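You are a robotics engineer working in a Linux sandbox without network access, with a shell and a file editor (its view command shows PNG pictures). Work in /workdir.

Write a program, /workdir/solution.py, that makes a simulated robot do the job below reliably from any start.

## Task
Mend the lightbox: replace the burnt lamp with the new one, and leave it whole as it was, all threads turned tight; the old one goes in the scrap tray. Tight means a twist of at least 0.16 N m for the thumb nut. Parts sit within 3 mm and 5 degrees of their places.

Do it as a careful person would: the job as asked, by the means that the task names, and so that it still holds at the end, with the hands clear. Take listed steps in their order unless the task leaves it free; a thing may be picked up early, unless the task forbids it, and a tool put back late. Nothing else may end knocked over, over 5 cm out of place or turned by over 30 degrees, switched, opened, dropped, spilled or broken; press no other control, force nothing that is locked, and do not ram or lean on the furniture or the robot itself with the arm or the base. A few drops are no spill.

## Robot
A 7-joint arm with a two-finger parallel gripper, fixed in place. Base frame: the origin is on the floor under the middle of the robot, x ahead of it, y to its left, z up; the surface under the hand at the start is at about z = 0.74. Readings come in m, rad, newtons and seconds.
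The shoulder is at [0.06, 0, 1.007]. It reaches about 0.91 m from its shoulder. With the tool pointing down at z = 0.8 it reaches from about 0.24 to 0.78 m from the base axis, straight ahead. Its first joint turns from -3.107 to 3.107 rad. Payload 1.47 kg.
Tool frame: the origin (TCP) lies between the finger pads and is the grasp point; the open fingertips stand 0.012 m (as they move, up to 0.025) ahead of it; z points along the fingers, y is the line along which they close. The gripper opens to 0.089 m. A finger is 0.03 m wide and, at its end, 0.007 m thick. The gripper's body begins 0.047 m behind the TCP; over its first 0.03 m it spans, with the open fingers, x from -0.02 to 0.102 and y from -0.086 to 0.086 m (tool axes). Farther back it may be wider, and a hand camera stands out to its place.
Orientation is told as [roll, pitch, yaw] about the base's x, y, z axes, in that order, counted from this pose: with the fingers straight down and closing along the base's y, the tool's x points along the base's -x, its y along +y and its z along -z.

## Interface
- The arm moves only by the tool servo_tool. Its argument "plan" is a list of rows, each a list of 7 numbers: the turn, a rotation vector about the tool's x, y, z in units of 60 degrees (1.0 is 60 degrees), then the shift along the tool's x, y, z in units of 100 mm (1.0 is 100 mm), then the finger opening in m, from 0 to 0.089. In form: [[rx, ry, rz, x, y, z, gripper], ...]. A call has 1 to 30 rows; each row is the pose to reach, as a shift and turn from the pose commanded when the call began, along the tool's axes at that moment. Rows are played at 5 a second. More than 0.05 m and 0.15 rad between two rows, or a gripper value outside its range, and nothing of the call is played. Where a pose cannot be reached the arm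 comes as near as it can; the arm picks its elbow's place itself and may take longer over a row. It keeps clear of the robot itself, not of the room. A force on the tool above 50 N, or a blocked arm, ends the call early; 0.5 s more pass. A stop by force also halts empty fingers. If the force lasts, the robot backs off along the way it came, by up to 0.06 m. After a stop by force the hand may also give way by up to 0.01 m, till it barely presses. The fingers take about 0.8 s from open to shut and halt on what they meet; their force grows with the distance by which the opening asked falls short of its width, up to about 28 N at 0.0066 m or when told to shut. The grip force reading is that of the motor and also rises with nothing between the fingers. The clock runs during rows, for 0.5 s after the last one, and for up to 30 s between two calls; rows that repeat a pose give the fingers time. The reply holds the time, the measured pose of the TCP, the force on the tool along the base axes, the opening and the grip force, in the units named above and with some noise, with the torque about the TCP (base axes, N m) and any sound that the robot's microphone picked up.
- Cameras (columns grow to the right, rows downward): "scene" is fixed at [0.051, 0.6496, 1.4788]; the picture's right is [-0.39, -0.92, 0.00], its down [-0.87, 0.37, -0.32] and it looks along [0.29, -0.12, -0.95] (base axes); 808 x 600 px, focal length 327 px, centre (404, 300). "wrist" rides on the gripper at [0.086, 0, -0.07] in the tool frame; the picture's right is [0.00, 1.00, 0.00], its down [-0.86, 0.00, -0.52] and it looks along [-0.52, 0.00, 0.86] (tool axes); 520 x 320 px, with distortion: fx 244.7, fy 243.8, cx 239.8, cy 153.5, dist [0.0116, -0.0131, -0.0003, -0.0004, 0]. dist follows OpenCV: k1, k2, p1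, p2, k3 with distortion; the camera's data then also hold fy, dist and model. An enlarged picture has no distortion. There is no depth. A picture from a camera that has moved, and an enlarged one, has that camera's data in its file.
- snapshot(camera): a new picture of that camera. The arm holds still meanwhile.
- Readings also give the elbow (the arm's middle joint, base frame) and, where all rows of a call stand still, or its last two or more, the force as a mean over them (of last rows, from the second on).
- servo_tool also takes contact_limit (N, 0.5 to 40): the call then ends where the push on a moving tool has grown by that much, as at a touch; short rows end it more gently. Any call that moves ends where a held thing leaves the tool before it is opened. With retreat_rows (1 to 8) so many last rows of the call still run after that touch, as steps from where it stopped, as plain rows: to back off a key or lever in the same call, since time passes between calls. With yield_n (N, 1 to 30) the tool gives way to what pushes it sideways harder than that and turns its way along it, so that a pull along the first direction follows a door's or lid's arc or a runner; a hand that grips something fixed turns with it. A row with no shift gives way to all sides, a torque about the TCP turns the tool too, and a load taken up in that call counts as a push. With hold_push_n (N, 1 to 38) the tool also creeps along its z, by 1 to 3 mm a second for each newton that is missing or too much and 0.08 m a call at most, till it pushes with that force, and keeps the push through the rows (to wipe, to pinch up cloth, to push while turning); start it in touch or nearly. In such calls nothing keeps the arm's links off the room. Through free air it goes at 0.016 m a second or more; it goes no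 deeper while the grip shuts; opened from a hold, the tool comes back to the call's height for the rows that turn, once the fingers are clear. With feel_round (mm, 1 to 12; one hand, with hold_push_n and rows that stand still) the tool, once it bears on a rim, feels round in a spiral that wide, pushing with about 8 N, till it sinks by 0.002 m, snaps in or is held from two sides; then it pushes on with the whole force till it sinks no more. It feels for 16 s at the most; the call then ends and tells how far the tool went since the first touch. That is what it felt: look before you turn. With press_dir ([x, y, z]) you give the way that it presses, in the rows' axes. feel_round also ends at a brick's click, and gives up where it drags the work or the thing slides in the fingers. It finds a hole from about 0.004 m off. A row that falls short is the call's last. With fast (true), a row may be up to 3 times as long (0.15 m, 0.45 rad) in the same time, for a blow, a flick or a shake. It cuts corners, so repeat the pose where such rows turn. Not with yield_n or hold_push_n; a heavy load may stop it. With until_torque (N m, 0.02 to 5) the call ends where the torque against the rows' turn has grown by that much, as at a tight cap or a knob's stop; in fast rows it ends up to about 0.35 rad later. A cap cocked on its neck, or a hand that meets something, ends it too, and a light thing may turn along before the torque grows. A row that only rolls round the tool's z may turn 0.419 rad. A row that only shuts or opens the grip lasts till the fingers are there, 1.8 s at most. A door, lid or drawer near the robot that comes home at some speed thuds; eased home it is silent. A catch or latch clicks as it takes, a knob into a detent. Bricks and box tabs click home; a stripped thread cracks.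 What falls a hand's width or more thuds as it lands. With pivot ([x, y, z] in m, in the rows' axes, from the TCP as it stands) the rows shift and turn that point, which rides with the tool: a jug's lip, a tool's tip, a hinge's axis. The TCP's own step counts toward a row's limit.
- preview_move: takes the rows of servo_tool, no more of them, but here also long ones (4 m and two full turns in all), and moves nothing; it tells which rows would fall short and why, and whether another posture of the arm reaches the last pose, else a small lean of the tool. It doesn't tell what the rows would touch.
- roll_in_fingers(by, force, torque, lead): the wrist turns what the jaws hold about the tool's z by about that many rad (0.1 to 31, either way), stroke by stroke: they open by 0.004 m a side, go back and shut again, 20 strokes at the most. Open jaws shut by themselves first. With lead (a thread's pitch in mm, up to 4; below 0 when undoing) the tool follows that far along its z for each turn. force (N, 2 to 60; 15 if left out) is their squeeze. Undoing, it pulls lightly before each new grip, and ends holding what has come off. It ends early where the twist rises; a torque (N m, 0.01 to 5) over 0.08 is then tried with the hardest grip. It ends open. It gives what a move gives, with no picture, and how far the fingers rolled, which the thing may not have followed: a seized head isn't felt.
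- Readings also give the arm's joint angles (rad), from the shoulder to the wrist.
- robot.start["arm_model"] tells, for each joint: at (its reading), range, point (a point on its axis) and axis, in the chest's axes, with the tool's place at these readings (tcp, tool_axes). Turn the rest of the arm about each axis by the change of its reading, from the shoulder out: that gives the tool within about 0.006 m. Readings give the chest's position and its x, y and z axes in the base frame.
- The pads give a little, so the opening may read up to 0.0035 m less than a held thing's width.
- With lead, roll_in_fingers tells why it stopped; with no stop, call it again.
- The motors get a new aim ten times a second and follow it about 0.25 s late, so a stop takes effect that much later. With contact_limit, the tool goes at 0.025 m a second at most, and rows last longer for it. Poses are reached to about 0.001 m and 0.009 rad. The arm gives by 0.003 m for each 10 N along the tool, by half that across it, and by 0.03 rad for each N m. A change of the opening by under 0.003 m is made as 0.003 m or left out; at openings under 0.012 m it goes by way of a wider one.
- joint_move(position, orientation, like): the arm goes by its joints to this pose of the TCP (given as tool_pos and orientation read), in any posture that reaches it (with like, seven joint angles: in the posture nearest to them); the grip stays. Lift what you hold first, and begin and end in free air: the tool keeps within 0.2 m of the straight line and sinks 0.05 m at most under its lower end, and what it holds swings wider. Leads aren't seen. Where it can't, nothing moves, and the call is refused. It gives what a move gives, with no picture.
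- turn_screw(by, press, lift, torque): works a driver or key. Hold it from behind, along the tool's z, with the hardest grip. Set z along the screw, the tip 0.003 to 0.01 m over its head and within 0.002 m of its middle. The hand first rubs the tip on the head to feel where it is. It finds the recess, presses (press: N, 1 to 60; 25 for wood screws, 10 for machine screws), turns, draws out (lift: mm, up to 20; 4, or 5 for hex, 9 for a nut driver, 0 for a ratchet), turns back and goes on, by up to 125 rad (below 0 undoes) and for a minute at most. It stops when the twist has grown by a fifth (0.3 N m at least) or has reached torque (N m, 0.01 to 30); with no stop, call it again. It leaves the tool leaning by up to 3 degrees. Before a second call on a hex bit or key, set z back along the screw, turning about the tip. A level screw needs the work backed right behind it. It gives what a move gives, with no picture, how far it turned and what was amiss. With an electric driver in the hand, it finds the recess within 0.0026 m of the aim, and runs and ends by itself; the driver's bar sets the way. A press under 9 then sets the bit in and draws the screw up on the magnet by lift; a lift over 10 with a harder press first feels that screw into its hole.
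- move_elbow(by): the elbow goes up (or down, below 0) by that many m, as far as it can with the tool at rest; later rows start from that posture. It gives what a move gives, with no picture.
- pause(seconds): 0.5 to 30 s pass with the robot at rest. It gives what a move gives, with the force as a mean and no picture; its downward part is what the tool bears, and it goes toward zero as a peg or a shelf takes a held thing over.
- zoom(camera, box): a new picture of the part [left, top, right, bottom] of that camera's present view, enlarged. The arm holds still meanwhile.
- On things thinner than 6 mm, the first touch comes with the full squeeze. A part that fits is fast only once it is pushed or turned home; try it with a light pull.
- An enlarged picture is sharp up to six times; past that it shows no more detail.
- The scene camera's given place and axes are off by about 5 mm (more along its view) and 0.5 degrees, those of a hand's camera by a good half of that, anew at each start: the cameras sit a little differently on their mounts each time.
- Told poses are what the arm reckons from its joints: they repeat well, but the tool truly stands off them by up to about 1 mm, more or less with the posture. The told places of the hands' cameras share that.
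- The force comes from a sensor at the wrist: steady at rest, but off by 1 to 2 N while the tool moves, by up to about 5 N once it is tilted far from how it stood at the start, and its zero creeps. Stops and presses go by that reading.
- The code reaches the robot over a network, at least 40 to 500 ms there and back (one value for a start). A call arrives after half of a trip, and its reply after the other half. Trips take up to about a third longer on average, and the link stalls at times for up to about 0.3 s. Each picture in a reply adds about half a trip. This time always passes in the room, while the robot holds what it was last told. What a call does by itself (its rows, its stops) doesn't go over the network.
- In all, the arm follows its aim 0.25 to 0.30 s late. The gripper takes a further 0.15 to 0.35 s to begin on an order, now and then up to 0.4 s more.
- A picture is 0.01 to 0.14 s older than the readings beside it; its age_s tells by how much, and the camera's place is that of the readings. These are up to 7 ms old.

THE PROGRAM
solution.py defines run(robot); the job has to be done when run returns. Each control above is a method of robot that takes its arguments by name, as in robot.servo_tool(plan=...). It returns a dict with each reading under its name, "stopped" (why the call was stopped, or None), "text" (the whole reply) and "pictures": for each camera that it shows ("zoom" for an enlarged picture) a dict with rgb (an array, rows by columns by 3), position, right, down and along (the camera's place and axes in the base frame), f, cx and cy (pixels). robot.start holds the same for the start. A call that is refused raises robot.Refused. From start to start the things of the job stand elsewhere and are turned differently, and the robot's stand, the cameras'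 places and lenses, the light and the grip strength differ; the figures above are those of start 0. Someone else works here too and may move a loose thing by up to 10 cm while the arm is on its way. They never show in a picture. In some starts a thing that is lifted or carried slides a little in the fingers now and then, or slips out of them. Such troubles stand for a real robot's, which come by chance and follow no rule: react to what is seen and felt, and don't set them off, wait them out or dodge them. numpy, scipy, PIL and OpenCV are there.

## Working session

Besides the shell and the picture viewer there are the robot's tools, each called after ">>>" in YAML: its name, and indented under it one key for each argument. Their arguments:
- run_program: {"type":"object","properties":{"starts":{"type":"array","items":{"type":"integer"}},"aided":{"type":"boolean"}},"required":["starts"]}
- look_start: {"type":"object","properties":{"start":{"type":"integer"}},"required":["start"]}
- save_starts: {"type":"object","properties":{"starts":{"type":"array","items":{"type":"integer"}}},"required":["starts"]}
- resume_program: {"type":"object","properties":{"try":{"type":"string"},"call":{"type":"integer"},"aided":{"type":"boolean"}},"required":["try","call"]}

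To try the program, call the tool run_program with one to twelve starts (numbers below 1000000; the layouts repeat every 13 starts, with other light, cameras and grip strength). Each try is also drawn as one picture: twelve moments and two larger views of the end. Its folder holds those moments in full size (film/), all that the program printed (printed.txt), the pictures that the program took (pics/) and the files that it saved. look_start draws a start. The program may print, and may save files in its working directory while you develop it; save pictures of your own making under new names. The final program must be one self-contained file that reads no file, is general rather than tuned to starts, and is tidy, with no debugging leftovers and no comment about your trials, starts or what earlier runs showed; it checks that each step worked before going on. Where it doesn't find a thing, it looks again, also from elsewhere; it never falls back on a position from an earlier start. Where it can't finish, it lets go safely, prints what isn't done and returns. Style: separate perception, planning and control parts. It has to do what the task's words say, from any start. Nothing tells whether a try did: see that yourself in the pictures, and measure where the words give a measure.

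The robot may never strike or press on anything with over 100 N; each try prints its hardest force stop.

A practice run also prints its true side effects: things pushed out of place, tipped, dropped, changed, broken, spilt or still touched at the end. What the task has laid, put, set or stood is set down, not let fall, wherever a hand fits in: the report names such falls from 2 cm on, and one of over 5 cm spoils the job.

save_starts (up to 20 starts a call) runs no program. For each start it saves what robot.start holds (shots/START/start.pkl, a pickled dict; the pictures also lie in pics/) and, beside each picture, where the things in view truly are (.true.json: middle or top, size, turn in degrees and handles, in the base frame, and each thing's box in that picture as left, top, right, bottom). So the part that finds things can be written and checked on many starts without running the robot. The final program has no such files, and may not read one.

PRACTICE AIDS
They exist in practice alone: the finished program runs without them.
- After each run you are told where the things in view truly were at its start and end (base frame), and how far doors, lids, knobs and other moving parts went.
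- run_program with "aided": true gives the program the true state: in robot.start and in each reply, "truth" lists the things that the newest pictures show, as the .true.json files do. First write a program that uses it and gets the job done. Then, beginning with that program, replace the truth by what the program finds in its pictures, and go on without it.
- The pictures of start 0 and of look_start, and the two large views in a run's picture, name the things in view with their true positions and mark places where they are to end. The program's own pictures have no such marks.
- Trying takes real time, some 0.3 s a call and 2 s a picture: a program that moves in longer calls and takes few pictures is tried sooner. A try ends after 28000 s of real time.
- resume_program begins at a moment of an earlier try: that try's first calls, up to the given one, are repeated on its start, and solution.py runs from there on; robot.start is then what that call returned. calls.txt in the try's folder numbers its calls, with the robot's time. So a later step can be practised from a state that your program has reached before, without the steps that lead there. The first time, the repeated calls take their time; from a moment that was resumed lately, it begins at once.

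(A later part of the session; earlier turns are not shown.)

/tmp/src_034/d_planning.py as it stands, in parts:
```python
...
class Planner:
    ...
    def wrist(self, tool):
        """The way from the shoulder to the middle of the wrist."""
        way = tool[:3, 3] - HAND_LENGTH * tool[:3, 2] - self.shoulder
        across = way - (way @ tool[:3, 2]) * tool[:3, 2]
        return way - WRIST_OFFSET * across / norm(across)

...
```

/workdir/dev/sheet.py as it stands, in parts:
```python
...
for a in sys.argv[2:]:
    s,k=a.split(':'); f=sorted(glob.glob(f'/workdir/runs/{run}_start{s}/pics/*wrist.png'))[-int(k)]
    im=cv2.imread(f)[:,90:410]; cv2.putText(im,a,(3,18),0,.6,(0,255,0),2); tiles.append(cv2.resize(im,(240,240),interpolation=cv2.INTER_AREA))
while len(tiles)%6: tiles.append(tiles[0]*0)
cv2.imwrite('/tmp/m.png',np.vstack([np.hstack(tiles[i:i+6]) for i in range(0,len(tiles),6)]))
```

```bash
cd /workdir; for s in 61 62 63 64 65 66 68 69 70 71 72 73; do echo "== $s: $(ls runs/034_start$s/pics/*wrist.png | wc -l) pics"; cat runs/034_start$s/printed.txt; done; ls runs/034_start70; cat src/f_job.py
```

```text
== 61: 46 pics
The lightbox is mended.
== 62: 43 pics
The lightbox is mended.
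== 63: 41 pics
The lightbox is mended.
== 64: 41 pics
The lightbox is mended.
== 65: 46 pics
The lightbox is mended.
== 66: 50 pics
Mishap: it slipped out of the fingers
The lightbox is mended.
== 68: 47 pics
Mishap: it slipped out of the fingers
The lightbox is mended.
== 69: 51 pics
Mishap: it slipped out of the fingers
The lightbox is mended.
== 70: 52 pics
Mishap: the thumb nut does not sit right
The lightbox is mended.
== 71: 45 pics
The lightbox is mended.
== 72: 56 pics
Mishap: it slipped out of the fingers
Mishap: the fingers did not get the face frame
The lightbox is mended.
== 73: 53 pics
Mishap: the thumb nut does not sit right
The lightbox is mended.
calls.txt
film
film.png
pics
printed.txt
solution.py
# ---------------------------------------------------------------------------------------------
# The job
# ---------------------------------------------------------------------------------------------

LOOK_HEIGHT = 0.125
TIGHT, BARELY_TIGHT = 0.24, 0.2
ON_BY = 0.0035          # how far a part has to be down its studs or pins to count as on them
HEAVIEST_PART = 2.3     # newtons
TRIES = 10


class Job:
    def __init__(self, robot):
        self.robot = robot
        self.world, self.eyes, self.arm = World(), Eyes(robot), Arm(robot)
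        shoulder = np.add(robot.start['chest position'], robot.start['arm_model']['point'][1])
        self.plan = Planner(self.world, shoulder)
        self.home = None
        self.box_was_slid = False
        self.free_force = np.zeros(3)

    # Getting about

    def go(self, goal, opening=None):
        arm = self.arm
        arm.follow(self.plan.route(arm.aim, goal, arm.gap, arm.roll), opening)

    def hover(self, goal, opening=None):
        """Goes to the passing height over the goal."""
        self.go(self.plan.passing(goal, min(self.arm.gap, opening or WIDE_OPEN)), opening)

    def lower_to(self, goal, slow_part, limit, step):
        """Feels its way down to the goal, slowly for the last part; True if it touched something."""
        arm, near = self.arm, backed(goal, slow_part)
        if near[2, 3] < arm.aim[2, 3] and arm.feel_to(near, 5.0, 0.005):
            return True
        return arm.feel_to(goal, limit, step)

    def look_from(self, tool):
        self.hover(tool, None if self.world.held else WIDE_OPEN)
        if not self.world.held:
            self.ease_arm()
            if self.arm.gap < WIDE_OPEN - 0.003:
                self.arm.rest()
        return self.look()

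    def ease_arm(self):
        """Brings the empty arm back to its usual posture; the hand ends where it is."""
        arm, here = self.arm, self.arm.aim
        arm.ease_elbow()
        if arm.wrung and tilt_of(here) < 0.1:
            bearing, height = self.plan.bearing(here[:3, 3]), self.world.level + 0.33
            arm.move(at_height(arm.aim, max(arm.aim[2, 3], height - 0.1)))
            arm.unwind(self.plan.hand(self.plan.point(bearing, 0.5, height), 0), bearing)
            self.go(here)

    def look(self):
        """A view from where the hand is. The grasp on a held part is measured anew in it."""
        world = self.world
        view = self.eyes.hand(self.arm.tool, self.arm.gap)
        self.arm.trim_aim(view.tool)
        if world.held:
            match, place = find_in_hand(view, world.held, view.tool @ world.grasp)
            if match > FAIR_MATCH:
                world.grasp = inverse(view.tool) @ place
            view.cover(view.tool @ world.grasp, world.held.shape.blocks)
        return view

    def easy_heading(self, thing):
        """The heading along the thing that rolls the wrist least."""
        bearing = self.plan.bearing(thing.place[:3, 3])
        return bearing if thing.round else bearing + wrap(2 * (yaw_of(thing.place) - bearing)) / 2

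    # Finding things

    def sweep(self, bearing, lean, radius=0.55):
        """Views of the table from high above, round this bearing."""
        bearings = bearing + np.array([-0.6, -0.2, 0.2, 0.6])
        if self.plan.bearing(self.arm.aim[:3, 3]) > bearing:
            bearings = bearings[::-1]
        views = []
        for each in bearings:
            position = self.plan.point(each, radius, self.world.level + 0.31)
            self.go(self.plan.hand(position, 0, self.plan.outward(position, lean)), 0.02)
            self.arm.ease_elbow()
            views.append(self.eyes.hand(self.arm.tool, self.arm.gap))
        return views

    def survey(self):
        """Finds the lightbox, the tray and the new lamp, and maps the table."""
        world, plan = self.world, self.plan
        match, place = find_far([self.eyes.scene()], world.box, flat(z=world.level), 1.0)
        bearing = plan.bearing((place if match > FAIR_MATCH else self.arm.aim)[:3, 3])
        views = []
        for turn, lean in ((0, 0.68), (0, 0.9), (0.9, 0.68), (-0.9, 0.68), (0, 0.4)):
            views += self.sweep(bearing + turn, lean)
            around = flat(*plan.point(bearing + turn, 0.6, world.level))
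            for thing in (world.box, world.tray, world.lamp):
                if thing.place is None:
                    match, place = find_far(views, thing, around, 0.6)
                    if match > GOOD_MATCH:
                        world.set_place(thing, levelled(place, world.level))
                if thing is world.box and thing.place is not None:
                    self.take_grey(views)
            if len(world.lying()) == 3:
                between = (world.box.place[:3, 3] + world.tray.place[:3, 3]) / 2
                views += self.sweep(plan.bearing(between), 0.35, 0.40)
                world.table = Table(views, world.level, world.lying())
                return
        missing = [thing.name for thing in (world.box, world.tray, world.lamp) if thing.place is None]
        raise NotDone('not found: ' + ', '.join(missing))

    def take_grey(self, views):
        greys = [grey for view in views if (grey := grey_round(view, self.world.box.place)) is not None]
        if greys:
            self.eyes.grey = np.median(greys, 0)
            for view in views:
                view.grey = self.eyes.grey

    def feel_table(self):
        """Measures the table's height by a light touch on a free spot."""
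        world, arm = self.world, self.arm
        spot = self.free_place(world.nuts[0], self.plan.grip_pose(world.nuts[0], 0, 0))
        touching = spot @ flat(z=tip_depth(0.02)) @ FINGERS_DOWN
        self.hover(touching, 0.02)
        touched = self.lower_to(raised(touching, -0.02), 0.04, 2.5, 0.0015)
        level = arm.tool[2, 3] - tip_depth(0.02)
        arm.move(raised(arm.aim, 0.02))
        if touched and abs(level - world.level) < 0.016:
            world.level = level
        for thing in world.lying():
            world.set_place(thing, at_height(thing.place, world.level))

    def calibrate(self):
        """Measures how the hand's camera sits, from views of the lightbox at different headings."""
        world, box = self.world, self.world.box
        spots = carried(box.place, box.footprint(0.005, NUT_SEAT))
        bearing = self.plan.bearing(box.place[:3, 3])
        views, sightings = [], []
        for roll, height in ((-2.2, 0.18), (-0.8, 0.10), (0.8, 0.18), (2.2, 0.10)):
            field = self.eyes.field(WIDE_OPEN, world)
            view = self.look_from(self.plan.vantage(field, spots, bearing + roll, height, WIDE_OPEN, (0,)))
            match, place = find_near(view, box, 0.02, np.arange(-3, 4) * 0.003, UNSURE_HEIGHT)
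            if match > FAIR_MATCH:
                views.append(view)
                sightings.append(place)
        result = calibrate(views, sightings, box.shape, world.level) if len(views) >= 3 else None
        if result is None:
            self.locate(box, spreads=UNSURE_HEIGHT)
            raise Mishap('the views of the lightbox disagree')
        self.eyes.correct(result[0])
        world.set_place(box, result[1])
        self.home = box.place

    def locate(self, thing, heading=None, focus=None, spreads=ON_TABLE):
        """Looks at a thing from close by and notes its place; looks farther afield if it is gone."""
        world = self.world
        misses = 0
        for _ in range(8):
            spots = carried(thing.place, thing.footprint(0.004 + 0.03 * misses, thing.size[2] / 2)
                            if focus is None or misses else focus)
            facing = (self.easy_heading(thing) if heading is None else heading) + (0, 0, 1.2, -1.2)[misses % 4]
            height = (LOOK_HEIGHT if not world.held else 0.10) + 0.04 * misses
            gap = self.arm.gap if world.held else WIDE_OPEN
            view = self.look_from(self.plan.vantage(self.eyes.field(gap, world), spots, facing, height, gap))
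            match, place = self.recognise(view, thing, spreads)
            if match < FAIR_MATCH:
                misses += 1
                if misses == 4:
                    break
                continue
            steady = apart(place, thing.place) < 0.012 and abs(wrap(yaw_of(place) - yaw_of(thing.place))) < 0.1
            world.set_place(thing, levelled(place, world.level))
            if steady and not misses:
                return view
            misses = 0
        raise Mishap(f'the {thing.name} is not to be seen')

    def hide_others(self, view, thing):
        """Leaves out of the view whatever might pass for a nut, if a nut is sought."""
        if thing.round:
            for other in self.world.nuts:
                if other is not thing:
                    view.cover(other.place, other.shape.blocks)

    def recognise(self, view, thing, spreads):
        self.hide_others(view, thing)
        near = find_near(view, thing, 0.012, spreads=spreads)
        if near[0] > GOOD_MATCH:
            return near
        far = find_near(view, thing, 0.15, spreads=spreads)
        return near if near[0] > max(FAIR_MATCH + 0.1, far[0] - 0.12) else max(near, far, key=score_of)

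    def search(self, part):
        """Finds a part that may have fallen anyhow near its last place, from views of four sides."""
        world, field = self.world, self.eyes.field(WIDE_OPEN, self.world)
        part.lie(levelled(part.place, world.level), 0)
        best = 0.0, part.place
        for reach, height in ((0.10, 0.18), (0.22, 0.27), (0.10, 0.20)):
            spots = carried(part.place, part.footprint(0.4 * reach, 0.02))
            rolls = np.array([-2.1, -0.7, 0.7, 2.1]) * (-1 if self.arm.roll > 0 else 1)
            views = []
            for heading in self.plan.bearing(part.place[:3, 3]) + rolls:
                tool = self.plan.vantage(field, spots, heading, height, WIDE_OPEN, (0, 0.3, -0.3))
                views.append(self.look_from(tool))
                self.hide_others(views[-1], part)
            match = find_nut(views, part, reach) if part.round else find_astray(views, part, reach, world)
            best = max(best, (match[0] - 0.5 * (reach - 0.10), match[1]), key=score_of)
            if match[0] > FAIR_MATCH:
                if reach < 0.2 and apart(match[1], part.place) < 0.07 and match[0] > FAIR_MATCH + 0.12:
                    break
                part.place = levelled(match[1], world.level)
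        if best[0] < FAIR_MATCH - 0.05:
            raise Mishap(f'the {part.name} is not to be seen')
        part.place = best[1]
        if not part.round:
            part.lie(best[1], part.lying_ways()[0])

    def free_place(self, thing, hold):
        """A free place for the thing that, if possible, leaves room for the long parts still to come off."""
        world, spoken_for = self.world, []
        for other in (world.face, world.frame):
            if other.seated:
                other = copy.copy(other)
                other.place = self.plan.free_place(other, self.plan.grip_pose(other, 0, other.shift), spoken_for)
                if other.place is not None:
                    spoken_for.append(other)
        for others in (spoken_for, []):
            place = self.plan.free_place(thing, hold, others)
            if place is not None:
                return place
        raise NotDone(f'there is no free place for the {thing.name}')

    # Taking and laying down

    def reach_down(self, thing, tool, opening):
        """Brings the open fingers down round a thing and shuts them on it; gives how far off they are."""
        arm = self.arm
        slow_part = min(thing.size[2], 0.025)
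        self.hover(backed(tool, slow_part), opening)
        self.free_force = arm.load[0]
        if self.lower_to(tool, slow_part, 3.0, 0.003) and arm.tool[2, 3] - tool[2, 3] > 0.002:
            arm.feel_to(tool, 5.0, 0.002)
        fingertips = carried(inverse(thing.place) @ arm.tool, finger_points(thing.size[1]))[:, 2].min()
        if fingertips > thing.size[2] - 0.004:
            raise Mishap(f'the fingers met something beside the {thing.name}')
        if not arm.shut_on(thing):
            arm.set_opening(opening)
            raise Mishap(f'the fingers did not get the {thing.name}')
        off = inverse(tool) @ arm.tool
        return pose(off[:3, 3] * [1, 0, 1], turn_of(off) * [0, 1, 0])

    def take(self, part, tool, opening, grasp=None):
        """Grips a part and lifts it clear."""
        off = self.reach_down(part, tool, opening)
        self.lift(part, inverse(off) @ (inverse(tool) @ part.place if grasp is None else grasp))

    def lift(self, part, grasp):
        """Lifts the gripped part off its seat or the table, and makes sure that nothing comes along."""
        world, arm = self.world, self.arm
        world.held, world.grasp = part, grasp
        start, seated = arm.aim, part.seated
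        world.set_seated(part, False)
        arm.move(raised(start, 0.008 + (part.entry if seated else 0.016)), 0.006)
        if self.free_force[2] - arm.load[0][2] > HEAVIEST_PART:
            arm.move(start, 0.004)
            world.set_seated(part, seated)
            self.let_go(part.place)
            raise Mishap(f'something came up with the {part.name}')

    def let_go(self, place):
        """Opens the fingers a little round the held part, which now lies at this place, and draws back."""
        world, arm = self.world, self.arm
        part, world.held = world.held, None
        part.place = place
        arm.set_opening(max(arm.gap, part.size[1]) + 0.007)
        arm.move(backed(arm.aim, min(part.size[2], 0.02) + 0.008), 0.01)

    def set_down(self, place):
        """Sets the held part down at this place; a light press levels it if it has pivoted in the fingers."""
        world, arm = self.world, self.arm
        self.hover(place @ inverse(world.grasp))
        self.look()
        tool = place @ inverse(world.grasp)
        self.hover(tool)
        if not self.lower_to(raised(tool, -0.012), 0.025, 4.0, 0.0015) or arm.tool[2, 3] - tool[2, 3] > 0.010:
            arm.move(raised(arm.aim, 0.02))
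            world.held.place = place
            world.table.rule_out(world.held)
            raise Mishap(f'the {world.held.name} found no level footing')
< truncated lines 328-333 >
...ld.grasp)))

    def tip_over(self):
        """Stands the held part on a lower edge and pushes it over onto the next face; False if it cannot."""
        world, arm, part = self.world, self.arm, self.world.held
        way = self.plan.tipping()
        if way is None:
            return False
        place, angle = way
        tool = place @ tilted(part, angle) @ inverse(world.grasp)
        self.hover(tool)
        if not (arm.feel_to(raised(tool, 0.015), 5.0, 0.005) or arm.feel_to(raised(tool, -0.010), 3.0, 0.0015)):
            raise Mishap(f'the {part.name} found no footing')
        push = self.plan.tipping_push(arm.aim, angle)
        part.place, world.held = place @ tilted(part, np.sign(angle) * np.pi / 2), None
        arm.set_opening(arm.gap + 0.004)
        arm.play(straight(arm.aim, push[0], 0.002) + push[1:], contact_limit=5.0)
        arm.move(arm.aim @ flat(z=-0.04), 0.008)
        return True

    def fetch(self, part, goal):
        """Takes a loose part so that it can be brought to the goal, laying it nearer first if need be."""
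        for _ in range(3):
            self.locate(part)
            turns = (0, np.pi) if part is self.world.lamp else (0,)
            options = [self.plan.upright_grasp(part, None if goal is None else goal @ flat(yaw=turn)) for turn in turns]
            grasp = min((each for each in options if each), default=None,
                        key=lambda each: abs(self.plan.roll_and_lean(each[0])[0]))
            if grasp:
                return self.take(part, *grasp)
            grasp = self.plan.leaning_grasp(part, 0.002)
            if grasp is None:
                raise NotDone(f'the {part.name} is out of reach')
            self.take(part, *grasp)
            self.look()
            self.park()
        raise Mishap(f'the {part.name} could not be brought within reach')

    def recover(self, part):
        """Finds a part again after a mishap; unless it is in its seat, it ends lying free and the right way up."""
        world = self.world
        if part.seated and self.sits_right(part):
            return
        world.set_seated(part, False)
        for _ in range(6):
            if world.held and not (part.quarter and part is not world.burnt and self.tip_over()):
                self.park()
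            self.search(part)
            if world.is_in_seat(part):
                part.place = levelled(part.place, world.level + part.seat[2, 3])
                world.set_seated(part, True)
                return
            if part is world.burnt and world.is_in_tray(part):
                return
            grasp = None
            if world.lies_free(part):
                part.place = levelled(part.place, world.level)
                if not part.quarter or part is world.burnt:
                    return
                grasp = self.plan.upright_grasp(part)
            grasp = grasp or self.plan.any_grasp(part)
            if grasp is None:
                raise Mishap(f'the {part.name} has fallen where the hand cannot take it')
            self.take(part, *grasp)
        raise NotDone(f'the {part.name} could not be laid the right way up')

    # The lightbox

    def slide_box(self, near, workable):
        """Slides the lightbox over the table, holding it by its uppermost wide part."""
        world, arm, box = self.world, self.arm, self.world.box
        goal = self.plan.box_place(near, workable)
        handle = Thing(box.name, box.shape, (0.240, 0.048, FACE_SEAT), LAMP_SEAT + 0.003)
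        for cover in (world.face, world.frame):
            if cover.seated:
                handle.size[1:], handle.grip = (cover.size[1], cover.seat[2, 3] + cover.size[2]), cover.seat[2, 3]
        handle.place = box.place
        tool, opening, grasp = self.plan.slide_grasp(handle, goal)
        self.reach_down(handle, tool, opening)
        self.box_was_slid = True
        way = [raised(blend(box.place, goal, part) @ inverse(grasp), 0.002)
               for part in np.linspace(0, 1, 4 + int(apart(box.place, goal) / 0.008
                                                     + abs(wrap(yaw_of(goal) - yaw_of(box.place))) / 0.04))]
        try:
            arm.follow(way + [goal @ inverse(grasp)])
        finally:
            world.set_place(box, levelled(arm.tool @ grasp, world.level))
        arm.set_opening(opening)
        arm.move(raised(arm.aim, 0.03), 0.01)

    def ready_box(self, heading=None):
        """Finds the lightbox and, where the hand cannot work on it as it stands, slides it nearer."""
        self.locate(self.world.box, heading)
        for _ in range(2):
            if not self.plan.box_is_workable():
                self.slide_box(self.world.box.place, workable=True)
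                self.locate(self.world.box, heading)

    def put_box_back(self):
        """Slides the lightbox back to where it stood if the work has shifted it, but not if someone else has."""
        box, studs = self.world.box, lattice(STUD_X, 0, 0, 2, 1)
        self.locate(box)
        for _ in range(2):
            off = norm(carried(box.place, studs) - carried(self.home, studs), axis=1).max()
            if off < 0.002 or (off > 0.02 and not self.box_was_slid):
                return
            self.slide_box(self.home, workable=False)
            self.locate(box)

    def over_nut(self, nut, roll, rise=0.0):
        return self.plan.hand(nut.place[:3, 3] + (nut.grip + tip_depth(nut.size[1]) + rise) * UP, roll)

    def unscrew(self, nut):
        """Turns a nut off its stud and lifts it."""
        arm = self.arm
        self.ready_box()
        self.reach_down(nut, self.over_nut(nut, 0.0), nut.size[1] + NUT_PLAY)
        arm.twist(-0.8, 0.6)
        self.go_round_nut(nut, STROKE / 2, 0.0)
        top = self.over_nut(nut, 0.0, THREAD_LENGTH + 0.0005)[2, 3]
        for count in range(1, 25):
            arm.stroke(nut, 1, min(STROKE_LEAD, top - arm.aim[2, 3]))
            if count * STROKE_LEAD > 0.9 * THREAD_LENGTH and arm.pull(0.002) < 1.0:
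                break
        else:
            raise Mishap('the nut did not come off')
        if not arm.shut_on(nut):
            raise Mishap('the fingers lost the nut')
        self.lift(nut, flat(z=arm.tool[2, 3] - nut.place[2, 3] - THREAD_LENGTH) @ FINGERS_DOWN)

    def go_round_nut(self, nut, roll, rise):
        """Opens the fingers and rolls the hand round the nut between them, which stands `rise` above its seat."""
        arm = self.arm
        arm.set_opening(nut.size[1] + NUT_PLAY)
        start = arm.roll + wrap(self.plan.roll_and_lean(arm.aim)[0] - arm.roll)
        way = [self.over_nut(nut, each, rise) for each in np.linspace(start, roll, 2 + int(abs(roll - start) / 0.12))]
        arm.follow(straight(arm.aim, way[0], 0.003) + way[1:])

    def remove(self, part):
        """Takes a part off the lightbox and lays it aside, or in the tray if it is the burnt lamp."""
        world = self.world
        if part.seated and part.round:
            self.unscrew(part)
        elif part.seated:
            self.ready_box()
            grasp = self.plan.upright_grasp(part)
            if grasp is None:
                raise Mishap(f'the {part.name} is out of reach')
            self.take(part, *grasp)
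        elif part is world.burnt and not world.is_in_tray(part):
            self.fetch(part, None)
        if world.held is world.burnt:
            self.scrap()
        self.park()

    def scrap(self):
        """Lays the held lamp in the tray and checks that it lies there."""
        world, tray, lamp = self.world, self.world.tray, self.world.held
        self.locate(tray)
        turn = self.easy_heading(tray) - yaw_of(tray.place) - yaw_of(inverse(world.grasp))
        self.set_down(tray.place @ flat(z=TRAY_FLOOR, yaw=np.pi * round(turn / np.pi)))
        match, place = find_near(self.locate(tray), lamp, 0.02, spreads=UNSURE_HEIGHT)
        lamp.place = place
        if match < FAIR_MATCH or not world.is_in_tray(lamp):
            raise Mishap(f'the {lamp.name} does not lie in the tray')

    def seat_of(self, part):
        """Where the held part is to sit, turned the way that suits the wrist if it has no right way round."""
        world = self.world
        seat = world.box.place @ part.seat
        if part in (world.face, world.frame):
            return seat
        turns = np.arange(-np.pi, np.pi, 0.1) if part.round else (0, np.pi)
        return min((seat @ flat(yaw=turn) for turn in turns),
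                   key=lambda place: abs(self.plan.roll_and_lean(place @ inverse(world.grasp))[0]))

    @staticmethod
    def focus_for(part):
        """The spots of the lightbox to keep in sight for this part; None for all of it."""
        return lattice(0.03, 0.03, NUT_SEAT, 3, 3) + [part.seat[0, 3], 0, 0] if part.round else None

    def insert(self, part):
        """Lowers the held part onto its pins or studs."""
        world = self.world
        rest = THREAD_LENGTH if part.round else 0.0
        for _ in range(3):
            self.locate(world.box, yaw_of(self.seat_of(part) @ inverse(world.grasp)), self.focus_for(part))
            if not self.plan.box_is_workable(0.015):
                raise Mishap('the lightbox has been moved out of easy reach')
            if self.slide_on(raised(self.seat_of(part), rest) @ inverse(world.grasp), part.entry - rest):
                part.place = levelled(self.arm.tool @ world.grasp, world.level + part.seat[2, 3])
                world.set_seated(part, True)
                return
        raise Mishap(f'the {part.name} does not go on')

    def slide_on(self, tool, depth):
        """Feels the held part onto its studs and `depth` down them, to about this pose. True if it went on."""
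        arm = self.arm
        beyond = THREAD_LENGTH - 0.001 if self.world.held.round else 0.011

        def sunk():
            return tool[2, 3] + depth - arm.tool[2, 3]

        self.hover(tool)
        arm.square_up(arm.aim)
        self.lower_to(raised(tool, depth - 0.005), 0.012, 2.5, 0.0015)
        for inner, outer in ((0.0, 0.0028), (0.0, 0.0015), (0.0028, 0.004)):
            if -0.007 < sunk() < ON_BY:
                arm.wiggle(inner, outer)
        for shortfall in (0.002, 0.003, 0.0035):
            if sunk() >= ON_BY:
                touched = self.lower_to(raised(tool, -beyond), beyond + 0.003, 4.0, 0.0015)
                if not touched:
                    break
                if sunk() > depth - shortfall:
                    return True
                arm.wiggle(0.0, 0.001)
        arm.move(at_height(arm.aim, max(arm.aim[2, 3], tool[2, 3] + depth) + 0.008), 0.004)
        return False

    def install(self, part):
        """Puts a part in its place on the lightbox and checks that it sits there."""
        world = self.world
        if part.seated and not part.round:
            return
        if part.seated:
            self.remove(part)
        if not self.plan.box_is_workable():
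            self.ready_box()
        self.fetch(part, None if part.round else world.box.place @ part.seat)
        self.insert(part)
        if part.round:
            world.held = None
            self.screw_on(part)
        else:
            self.let_go(part.place)
        if not self.sits_right(part):
            raise Mishap(f'the {part.name} does not sit right')

    def screw_on(self, nut):
        """Runs the nut between the fingers down its thread and tightens it."""
        arm = self.arm
        self.go_round_nut(nut, -STROKE / 2, THREAD_LENGTH)
        for _ in range(int(THREAD_LENGTH / STROKE_LEAD) - 1):
            if not arm.stroke(nut, -1, -STROKE_LEAD, until_torque=0.3):
                break
        for torque in [TIGHT] * 6 + [BARELY_TIGHT] * 2:
            self.go_round_nut(nut, 1.2, 0.0005)
            if arm.twist(3.0, torque):
                arm.set_opening(nut.size[1] + NUT_PLAY)
                arm.move(raised(arm.aim, 0.02), 0.01)
                return
        raise Mishap('the nut does not get tight')

    def sits_right(self, part):
        view = self.locate(self.world.box, focus=self.focus_for(part))
        match, place = best_match([view], part.shape, [part.place], NEAR_SEAT)
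        return match > FAIR_MATCH and norm(place[:3, 3] - part.place[:3, 3]) < 0.003

    # The whole

    def attempt(self, step, *parts):
        """Runs a step. After a mishap it finds the step's part again and runs the step anew."""
        world, arm = self.world, self.arm
        for count in range(TRIES):
            try:
                if count and parts:
                    self.recover(*parts)
                return step(*parts)
            except (Mishap, self.robot.Refused) as mishap:
                print(f'Mishap: {mishap}')
                trouble = str(mishap)
            if world.held and not arm.loaded:
                world.held.place, world.held = arm.tool @ world.grasp, None
            if not world.held and arm.opening == 0:
                arm.set_opening(min(WIDE_OPEN, arm.gap + 0.01))
        raise NotDone(trouble)

    def steps(self):
        world = self.world
        first, second = world.nuts
        return [('find the things', self.survey), ('feel the table', self.feel_table),
                ('measure the lightbox', self.calibrate),
                ('take off the first nut', self.remove, first), ('take off the second nut', self.remove, second),
                ('take off the frame', self.remove, world.frame), ('take off the face', self.remove, world.face),
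                ('lay the burnt lamp in the tray', self.remove, world.burnt),
                ('put in the new lamp', self.install, world.lamp), ('put on the face', self.install, world.face),
                ('put on the frame', self.install, world.frame),
                ('tighten the first nut', self.install, first), ('tighten the second nut', self.install, second),
                ('put the lightbox back', self.put_box_back)]

    def withdraw(self):
        """Lays down what the hand still holds, right below it if need be, and takes the hand away."""
        world, arm = self.world, self.arm
        try:
            self.attempt(self.park)
        except NotDone:
            if world.held:
                arm.feel_to(at_height(arm.aim, world.level))
                self.let_go(arm.tool @ world.grasp)
        position = arm.aim[:3, 3]
        self.go(self.plan.hand(self.plan.point(self.plan.bearing(position), 0.45, world.level + 0.26), 0), WIDE_OPEN)

    def run(self):
        steps = self.steps()
        try:
            while steps:
                self.attempt(*steps[0][1:])
                steps.pop(0)
            print('The lightbox is mended.')
        except NotDone as trouble:
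            print(f'Not done ({trouble}): ' + '; '.join(step[0] for step in steps))
        try:
            self.withdraw()
        except (Mishap, NotDone, self.robot.Refused) as trouble:
            print(f'The hand could not be taken clear: {trouble}')


def run(robot):
    Job(robot).run()
```

```bash
cd /workdir; cat > dev/all.py <<'E'
"""all.py RUN S FROM TO : contact sheet of wrist pictures"""
import sys,glob,cv2,numpy as np,os
run,s,a,b=sys.argv[1],sys.argv[2],int(sys.argv[3]),int(sys.argv[4])
fs=sorted(glob.glob(f'/workdir/runs/{run}_start{s}/pics/*wrist.png'))
tiles=[]
for i in range(a,min(b,len(fs))):
    im=cv2.imread(fs[i])[:,90:410]; cv2.putText(im,f'{i}/{len(fs)-i} '+os.path.basename(fs[i])[:3],(3,18),0,.6,(0,255,0),2); tiles.append(cv2.resize(im,(240,240),interpolation=cv2.INTER_AREA))
while len(tiles)%6: tiles.append(tiles[0]*0)
cv2.imwrite('/tmp/m.png',np.vstack([np.hstack(tiles[i:i+6]) for i in range(0,len(tiles),6)]))
E
python dev/all.py 034 70 28 52
```

```text
(no output)
```

View /tmp/m.png

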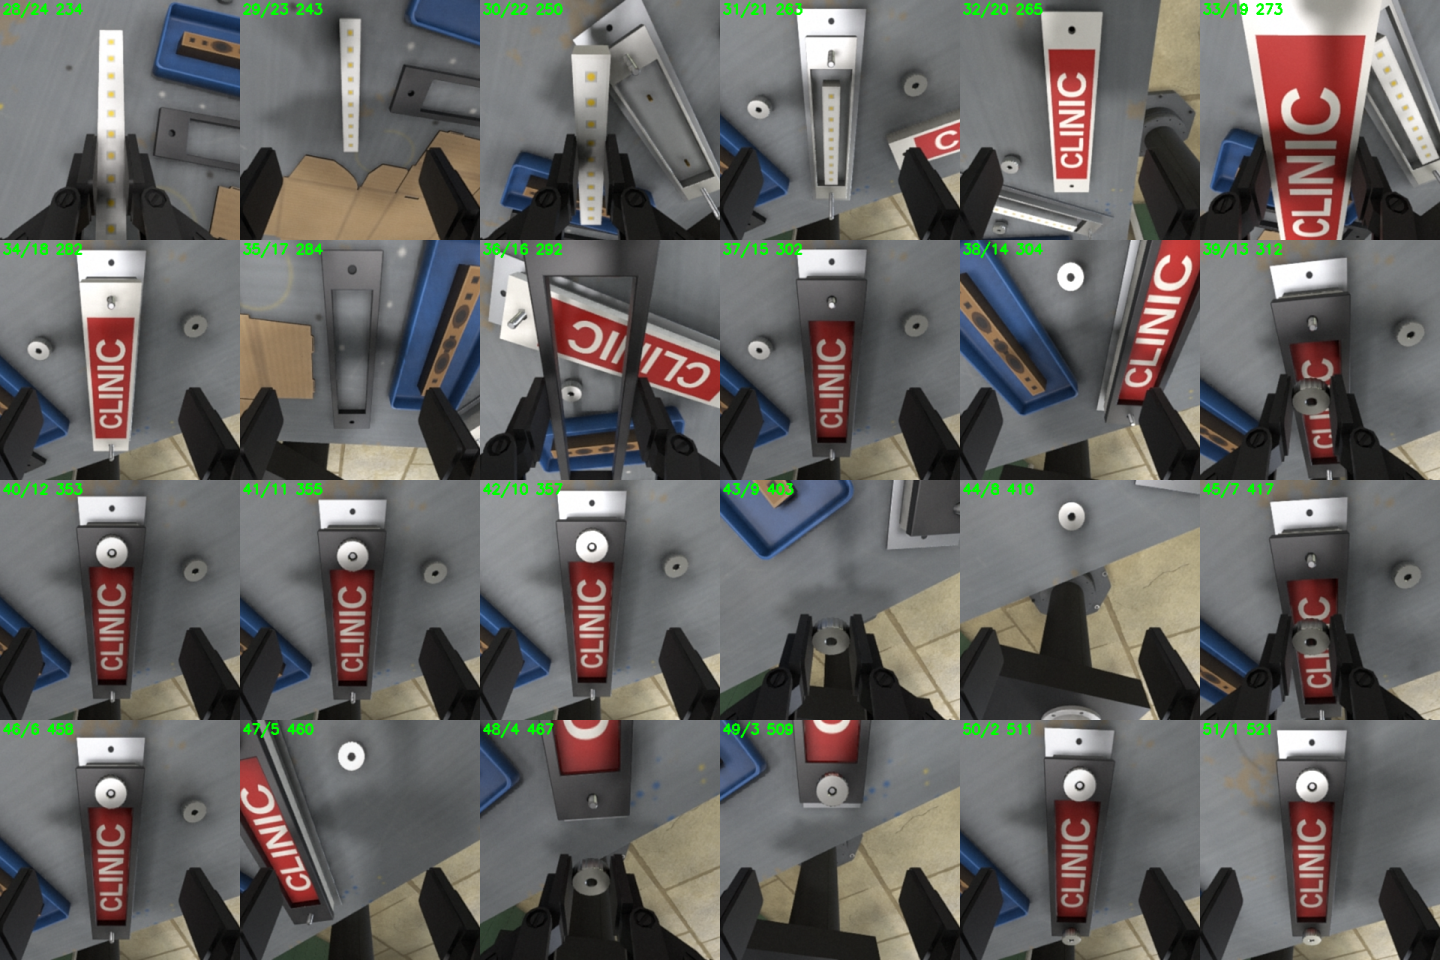

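```bash
cd /workdir; grep -n "def set_seated" -A22 src/*.py | cut -d- -f3- ; grep -n "def set_place" -A16 src/*.py | cut -d- -f3-; grep -n "NEAR_SEAT" src/*.py; grep -n "^def best_match" -A45 src/c_perception.py | cut -d- -f2-; cat dev/mk.sh; cat dev/lg.py | head -40
```

```text
src/b_models.py:236:    def set_seated(self, part, seated):
        part.seated = seated
        self.box.shape = sum((each.shape.at(each.seat[0, 3], each.seat[2, 3])
                              for each in self.parts if each.seated), HOUSING)

    def set_place(self, thing, place):
        thing.place = place
        if thing is self.box:
            for part in self.parts:
                if part.seated:
                    part.place = place @ part.seat

    def is_in_seat(self, part):
        """Whether the part is where it belongs; a nut may be anywhere on its thread."""
        seat = self.box.place @ part.seat
        if part.round:
            return apart(part.place, seat) < 0.004
        ends = [carried(place, lattice(part.size[0] / 2, 0, 0, 2, 1)) for place in (part.place, seat)]
        return not part.quarter and min(norm(ends[0] - each, axis=1).max() for each in (ends[1], ends[1][::-1])) < 0.003

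    def is_in_tray(self, part):
        points = carried(part.place, part.footprint(0.002))
        return self.tray.distance(points).max() == 0 and points[:, 2].max() < self.level + TRAY_FLOOR + 0.006
src/b_models.py:241:    def set_place(self, thing, place):
        thing.place = place
        if thing is self.box:
            for part in self.parts:
                if part.seated:
                    part.place = place @ part.seat

    def is_in_seat(self, part):
        """Whether the part is where it belongs; a nut may be anywhere on its thread."""
        seat = self.box.place @ part.seat
        if part.round:
            return apart(part.place, seat) < 0.004
        ends = [carried(place, lattice(part.size[0] / 2, 0, 0, 2, 1)) for place in (part.place, seat)]
        return not part.quarter and min(norm(ends[0] - each, axis=1).max() for each in (ends[1], ends[1][::-1])) < 0.003

    def is_in_tray(self, part):
        points = carried(part.place, part.footprint(0.002))
src/c_perception.py:268:NEAR_SEAT = (0.002, 0.002, 0.003, 0.02, 0.02, 0.01)
src/f_job.py:552:        match, place = best_match([view], part.shape, [part.place], NEAR_SEAT)
276:def best_match(views, shape, guesses, spreads, **options):
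    """The agreement and pose of the best fit that starts from one of the guesses."""
    places = [refine(views, shape, guess, spreads, **options) for guess in guesses]
    return max(((agreement(views, shape, place), place) for place in places), key=score_of)


def find_near(view, thing, reach, heights=(0.0,), spreads=ON_TABLE):
    """The agreement and pose of a thing that lies within `reach` of where it was."""
    step = 0.003 / thing.size[0] * 2
    span, count = (np.pi / 2, 4) if reach > 0.03 else (0.1, 2)
    turns = [0.0] if thing.round else np.arange(-span, span, step)
    cell = 0.0012 if thing.round else 0.002
    guesses = [guess for height in heights for guess in
               candidates([view], thing.shape, raised(thing.place, height), reach, cell, turns, count)]
    return best_match([view], thing.shape, guesses, spreads)


def find_far(views, thing, around, reach):
    """The agreement and rough pose of a thing anywhere in distant views, each fitted on its own."""
    turns = [0.0] if thing.round else np.arange(0, np.pi, 0.06)
    x, y = thing.size[:2] / 2 + 0.025
    shape = thing.shape + painted('table', lattice(x, 0, 0, 2, 1), lattice(x - 0.025, y, 0, 5, 2))
    guesses = candidates(views, shape, around, reach, 0.002 if thing.round else 0.004, turns, 4)
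    return max((best_match([view], thing.shape, guesses, UNSURE_HEIGHT) for view in views),
               key=score_of)


def find_nut(views, nut, reach):
    """The agreement and pose of a nut within `reach` that may lie on top of something."""
    guesses = [guess for height in np.arange(0, 0.06, 0.007)
               for guess in candidates(views, nut.shape, raised(nut.place, height), reach, 0.002, [0.0], 2)]
    return best_match(views, nut.shape, guesses, UNSURE_HEIGHT)


def lines_in_space(views, level):
    """The ends of the straight edges over the table that one view shows and the others bear out."""
    heights, parts = level + np.arange(0, 0.08, 0.0015), np.linspace(0.05, 0.95, 12)[:, None]
    for view in views:
        found = [cv2.createLineSegmentDetector().detect(np.uint8(view.rgb[..., channel]))[0] for channel in (0, 2)]
        segments = np.vstack([np.zeros((0, 2, 2))] + [each.reshape(-1, 2, 2) for each in found if each is not None])
        for segment in segments[norm(segments[:, 0] - segments[:, 1], axis=1) > 28]:
            if view.shows(segment[0] + parts * (segment[1] - segment[0])).mean() < 0.8:
                continue
            eye, rays = view.camera[:3, 3], np.c_[(segment - view.centre) / view.focal, [1, 1]] @ view.camera[:3, :3].T
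            starts, ends = (eye + ray * ((heights - eye[2]) / min(ray[2], -0.1))[:, None] for ray in rays)
            ways = (ends - starts[:, None])[:, :, None]
#!/bin/bash
cat /workdir/src/[a-z]_*.py > /workdir/solution.py
[ "$1" != final ] && cat /workdir/dev/dbg.py >> /workdir/solution.py
python -c "compile(open('/workdir/solution.py').read(),'s','exec')"; wc -l /workdir/solution.py
"""lg.py RUN FROM TO [v]: compact log between call numbers; v also lists moves."""
import sys,re,glob
d=glob.glob('/workdir/runs/%s'%sys.argv[1].replace('_','_start'))[0]; a,b=int(sys.argv[2]),int(sys.argv[3]); v=len(sys.argv)>4
n=0; last={}
for l in open(d+'/log.txt'):
    l=l.rstrip(); m=re.match(r'#(\d+)',l)
    if m: n=int(m[1])
    if l.startswith('    T '):
        items=[x.strip() for x in l[6:].split(';')]; cur=set(items)
        new=[x for x in items if x not in last]; last.update({x:1 for x in items})
        if a<=n<=b and new: print(n,'T','; '.join(new).replace(' 0.',' .'))
        continue
    if not a<=n<=b or 'aimerr' in l or l.startswith('> look') or l.startswith('> square') or 'snap' in l or l.startswith('PRINT'): continue
    if m:
        if v:
            k=re.match(r'#\d+ (\w+) (\d+) (\{.*\})? ?t \S+ (\[.*?\]) (\[.*?\]) F (\[.*?\]) M (\[.*?\]) g (\S+) \S+ q3,7 \S+ (\S+) ?(.*)',l)
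            print(n,k[1][0]+k[2],re.sub(r"[{}' ]|contact_limi|until_",'',k[3] or ''),k[4].replace(' ','').replace('0.','.'),'F'+k[6].replace(' ',''),'M'+k[7].replace(' ','').replace('0.','.'),k[8],re.sub(r': the force on.*','',k[10])[:90])
        continue
    l=re.sub(r'\s+',' ',l).replace("'","").replace(', ]',']').replace(' 0.',' .').replace('(0.','(.')
    if l.startswith(' = find_in_hand'): continue
    print(n,re.sub(r' \S+s ?$','',l))
```

```bash
cd /workdir; python dev/all.py 034 73 29 53; cat dev/v3.py; cat dev/rs.py | head -30
```

```text
"""v3.py SCALE RUN:CALL[:thing] ... : recorded views with the results drawn"""
exec(open('/workdir/dev/core.py').read())
ims=[]; k=float(sys.argv[1]); cache={}
for a in sys.argv[2:]:
    p=a.split(':'); d='/workdir/runs/'+p[0].replace('_','_start')
    if d not in cache: cache[d]=loadrec(d)
    rs=[r for r in cache[d]['rec'] if r['n']==int(p[1]) and (len(p)<3 or p[2] in r['thing'])]
    r=max(rs,key=lambda r:r['result'][0]); ims.append(overlay(r['view'],[(r['shape'],r['result'][1])],k))
sheet(ims,2)
"""rs.py RUN_S CALL UNTIL [STEP PART x y yaw]: appends a job state to solution.py for resume_program."""
exec(open("/workdir/dev/as0.py").read().split("\nif __name__")[0])
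import zlib,base64,subprocess
d='/workdir/runs/'+sys.argv[1].replace('_','_start'); n=int(sys.argv[2]); R=pickle.load(open(d+'/rec.pkl','rb'))
if len(sys.argv)<5: st=dict(R['states'][n],pending=True)
else:
    w,last=world_at(d,n,R); step=int(sys.argv[4]); T=truths(d); v=next(v for k in sorted(T) for nm,v in T[k] if nm=='lightb')
    if len(sys.argv)>5:
        p=getattr(w,sys.argv[5]); w.set_seated(p,False); p.place=flat(float(sys.argv[6]),float(sys.argv[7]),w.level,np.radians(float(sys.argv[8])))
    st=dict(level=w.level,home=flat(v[0],v[1],w.level,np.radians(v[3])),slid=True,step=step,things=[(t.place,t.seated) for t in (w.box,w.tray,*w.parts)],pending=len(sys.argv)>5)
    print([(t.name,t.seated,None if t.place is None else t.place[:3,3].round(3).tolist()) for t in (w.box,w.tray,*w.parts)])
st.update({k:R[k] for k in ('table','corr','mount','grey')},until=int(sys.argv[3]))
subprocess.run('/workdir/dev/mk.sh')
open('/workdir/solution.py','a').write('RESUME = %r\n'%base64.b64encode(zlib.compress(pickle.dumps(st))).decode())
import re
t=next((float(re.search(r' t ([\d.]+) ',l)[1]) for l in open(d+'/log.txt') if l.startswith('#%d '%n) and ' t ' in l),None)
print('resume at:',[l.strip() for l in open(d+'/calls.txt') if t and l[0].isdigit() and abs(float(l.split()[1])-t)<0.06])
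```

View /tmp/m.png

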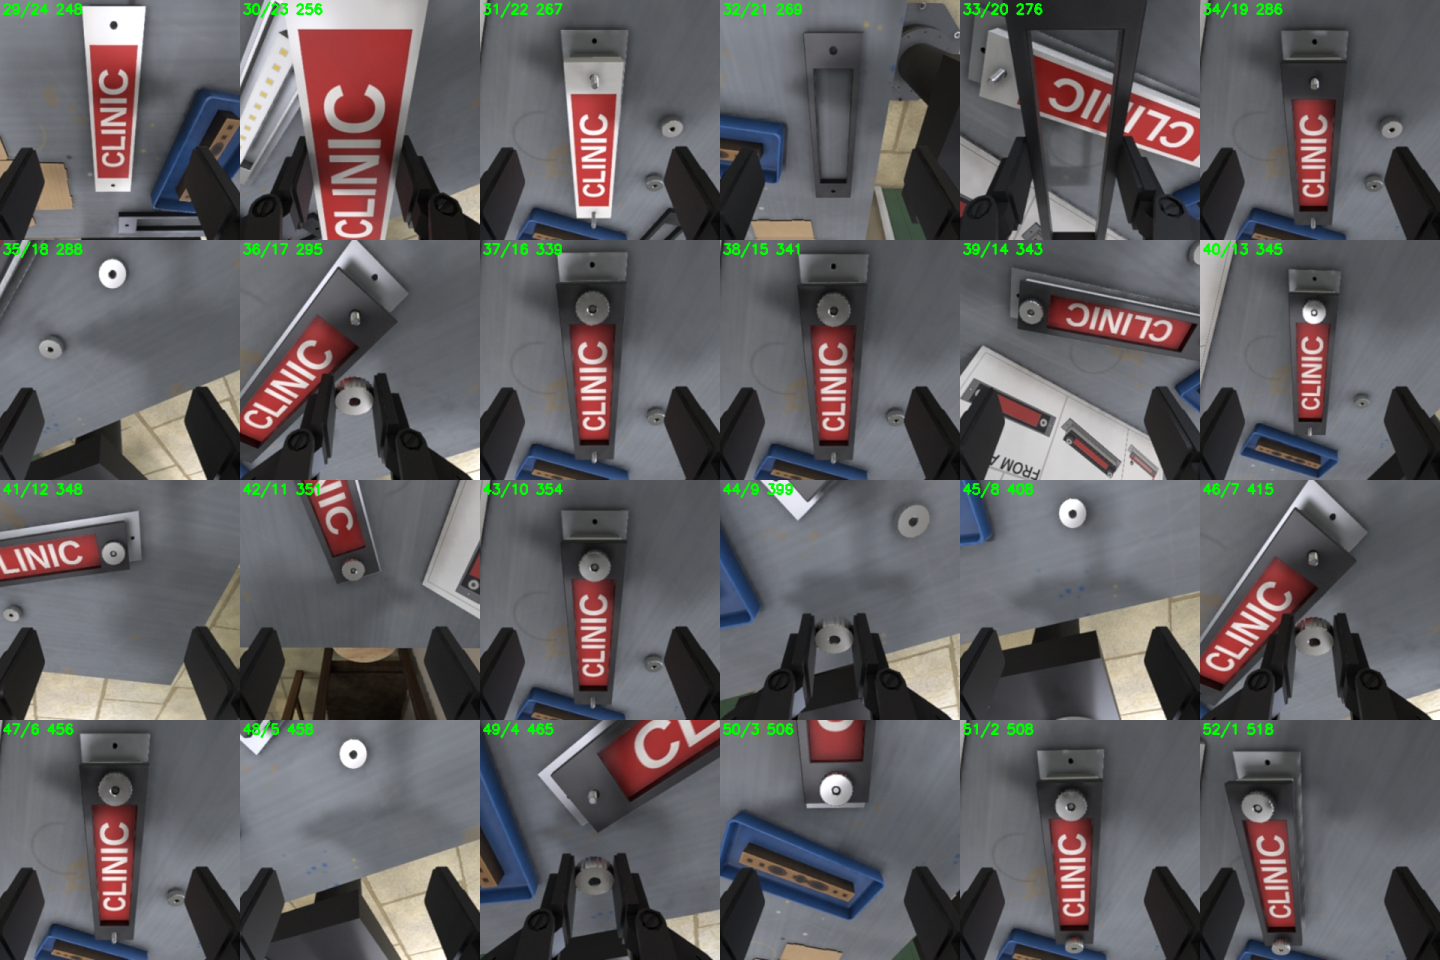

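```bash
cd /workdir; dev/mk.sh; sed -n 1,200p dev/dbg.py
```

```text
2173 /workdir/solution.py


# ---- development harness (not part of the final program) ----
import pickle, time, traceback
np.set_printoptions(precision=4, suppress=True, linewidth=200)
LOG = open('log.txt', 'w')
REC = []
def log(*a): LOG.write(' '.join(map(str, a)) + '\n'); LOG.flush()
def show(P): return '(%.4f %.4f %.4f y%.2f t%.2f)' % (*P[:3, 3], np.degrees(yaw_of(P)), np.degrees(tilt_of(P)))
class Spy:
    def __init__(s, robot): s._r = robot; s.start = robot.start; s.Refused = robot.Refused; s.n = 0; s.truth = None; s.t = 0
    def __getattr__(s, name):
        def call(**kw):
            s.n += 1
            if s.n > (150 if RESUME else 900): raise SystemError('call cap')
            r = getattr(s._r, name)(**kw)
            if name in ('snapshot', 'zoom'):
                s.truth = r.get('truth'); log('#%d snap' % s.n)
                if s.truth: log('    T', '; '.join('%s %.3f %.3f %.3f %d %d' % (t['name'][:6], *t['centre'], t['yaw'], t.get('tilt', 0)) for t in s.truth if 'centre' in t and not any(k in t['name'] for k in ('mailer',))))
            elif 'tool_pos' in r:
                s.t = r['t']
                extra = [x for x in r['text'].split('\n') if x.split(':')[0] not in ('t','tool_pos','orientation','ft_force','moment','finger_gap','finger_force','joint angles','elbow','chest position','chest axes',"joints allow a turn about the tool's z of",'mean force')]
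                o = {k: v for k, v in kw.items() if k != 'plan'}
                log('#%d' % s.n, name[:5], len(kw.get('plan', [])), o or '', 't', r['t'], r['tool_pos'], r['orientation'], 'F', r.get('mean force', r['ft_force']), 'M', r['moment'], 'g', r['finger_gap'], r['finger_force'], 'q3,7', '%s/%s/%s' % tuple(r['joint angles'][k] for k in (2, 4, 5)), r['joint angles'][6], extra or '')
            return r
        return call
def trace(cls, name, after=None):
    f = getattr(cls, name)
    def g(self, *a, **k):
        log('>', name, [x.name if isinstance(x, Thing) else show(x) if isinstance(x, np.ndarray) and x.shape == (4, 4) else '' for x in a])
        try: r = f(self, *a, **k)
        except Mishap as e: log('!!', name, e); raise
        if after: after(self, r, *a)
        return r
    setattr(cls, name, g)
def spy_fn(name):
    f = globals()[name]
    def g(*a, **k):
        t0 = time.time(); r = f(*a, **k)
        log('   =', name, a[1].name, a[2] if name == 'find_near' else '', round(float(r[0]), 2), show(r[1]), '%.1fs' % (time.time() - t0),
            ('d ' + str(np.round(1e3 * np.r_[(inverse(a[2]) @ r[1])[:3, 3], turn_of(inverse(a[2]) @ r[1])], 1))) if name == 'find_in_hand' else '')
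        for v in ([] if name == 'find_far' else a[0] if name in ('find_astray', 'find_nut') else [a[0]]):
            v = copy.copy(v); v.rgb = np.uint8(v.rgb); v.open = v.open.copy(); v.__dict__.pop('strengths', None)
            REC.append(dict(fn=name, n=SPY.n, view=v.__dict__, thing=a[1].name, shape=a[1].shape.__dict__, size=a[1].size, prior=a[1].place, args=a[2:3], result=r, state=state() if name == 'find_astray' else None))
        return r
    globals()[name] = g
for n in ('find_near', 'find_far', 'find_in_hand', 'find_astray', 'find_nut'): spy_fn(n)
for n in 'survey feel_table locate reach_down lift let_go set_down park fetch slide_box unscrew remove insert slide_on install screw_on sits_right recover tip_over scrap put_box_back withdraw'.split():
    if hasattr(Job, n): trace(Job, n)
trace(Arm, 'wiggle'); trace(Arm, 'unwind')
trace(Job, 'search', lambda s, r, p: log('   found', p.name, 'q', p.quarter, 'mid', carried(p.place, [0, 0, p.size[2] / 2]), show(p.place), 'roll %.0f' % np.degrees(np.arctan2(*p.whole_place()[2, 1:3]))))
STATES = {}; RESUME = None
def state():
    w = JOB.world
    return dict(level=w.level, home=JOB.home, slid=JOB.box_was_slid, step=JOB.stepno, things=[(t.place, t.seated) for t in (w.box, w.tray, *w.parts)])
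_rec = Job.recover
def rec(self, part):
    STATES[SPY.n] = state(); return _rec(self, part)
Job.recover = rec
_att = Job.attempt
def att(self, step, *parts):
    self.stepno += 1
    if self.pending:
        self.pending = False; first = [True]
        def again(*p):
            if first: first.pop(); raise Mishap('resumed')
            return step(*p)
        return _att(self, again, *parts)
    return _att(self, step, *parts)
Job.attempt = att; Job.stepno = -1; Job.pending = False
def restore(job):
    import zlib, base64
    r = pickle.loads(zlib.decompress(base64.b64decode(RESUME))); w = job.world
    w.level, job.home, job.box_was_slid = r['level'], r['home'], r['slid']
    for t, (place, seated) in zip((w.box, w.tray, *w.parts), r['things']):
        t.place = place
        if isinstance(t, Part): w.set_seated(t, seated)
    w.table = Table([], w.level, []); w.table.__dict__.update({k: np.float32(v) for k, v in r['table'].items()})
    job.eyes.correct(r['corr']); job.eyes.grey = r['grey']; job.eyes.mount = r['mount']; job.eyes.mounts = [r['mount']] * 20
    steps = job.steps()[r['step']:r['until']]; job.steps = lambda: steps; job.stepno = r['step'] - 1; job.pending = r['pending']
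trace(Job, 'calibrate', lambda s, r: log('   calib', np.round(1e3 * np.r_[s.eyes.correction[:3, 3], turn_of(s.eyes.correction)], 1), show(s.world.box.place), 'level', s.world.level))
trace(Arm, 'square_up', lambda s, r, goal: log('   settled', np.round(1e3 * np.r_[(inverse(goal) @ s.tool)[:3, 3], turn_of(inverse(goal) @ s.tool)], 1)))
_bm = best_match
def best_match(views, shape, guesses, spreads, **o):
    r = _bm(views, shape, guesses, spreads, **o)
    if spreads not in (ON_TABLE, UNSURE_HEIGHT, ASKEW): log('   = ' + {HELD_FAST: 'fast', SLID_IN_HAND: 'slid'}.get(spreads, 'check'), round(float(r[0]), 2), np.round(1e3 * np.r_[(inverse(guesses[0]) @ r[1])[:3, 3], turn_of(inverse(guesses[0]) @ r[1])], 1))
    return r
trace(Job, 'look', lambda s, v: log('   aimerr', np.round(1e3 * np.r_[(inverse(s.arm.aim) @ v.tool)[:3, 3], turn_of(inverse(s.arm.aim) @ v.tool)], 1)))
def run(robot):
    global SPY, JOB
    SPY = Spy(robot)
    if 'wrist' not in robot.start.get('pictures', {}): SPY.start = dict(robot.start, **{k: v for k, v in robot.snapshot(camera='wrist').items() if k == 'pictures'})
    if RESUME: SPY.start = dict(SPY.start, arm_model=dict(point=[0, [0.06, 0, 0]]))
    JOB = job = Job(SPY); t0 = time.time()
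    if RESUME: restore(job)
    global print
    _p = print; seen = []
    def print(*a):
        log('PRINT', *a)
        if a not in seen: seen.append(a); _p(*a)
    try: job.run()
    except Exception: print(traceback.format_exc()[-900:])
    print('calls', SPY.n, 'sim', SPY.t, 'real', round(time.time() - t0))
    pickle.dump(dict(rec=REC, states=STATES, table=job.world.table and {k: np.float16(v) for k, v in job.world.table.__dict__.items() if k != 'points'}, corr=job.eyes.correction, mount=job.eyes.mount, grey=job.eyes.grey), open('rec.pkl', 'wb'))
```

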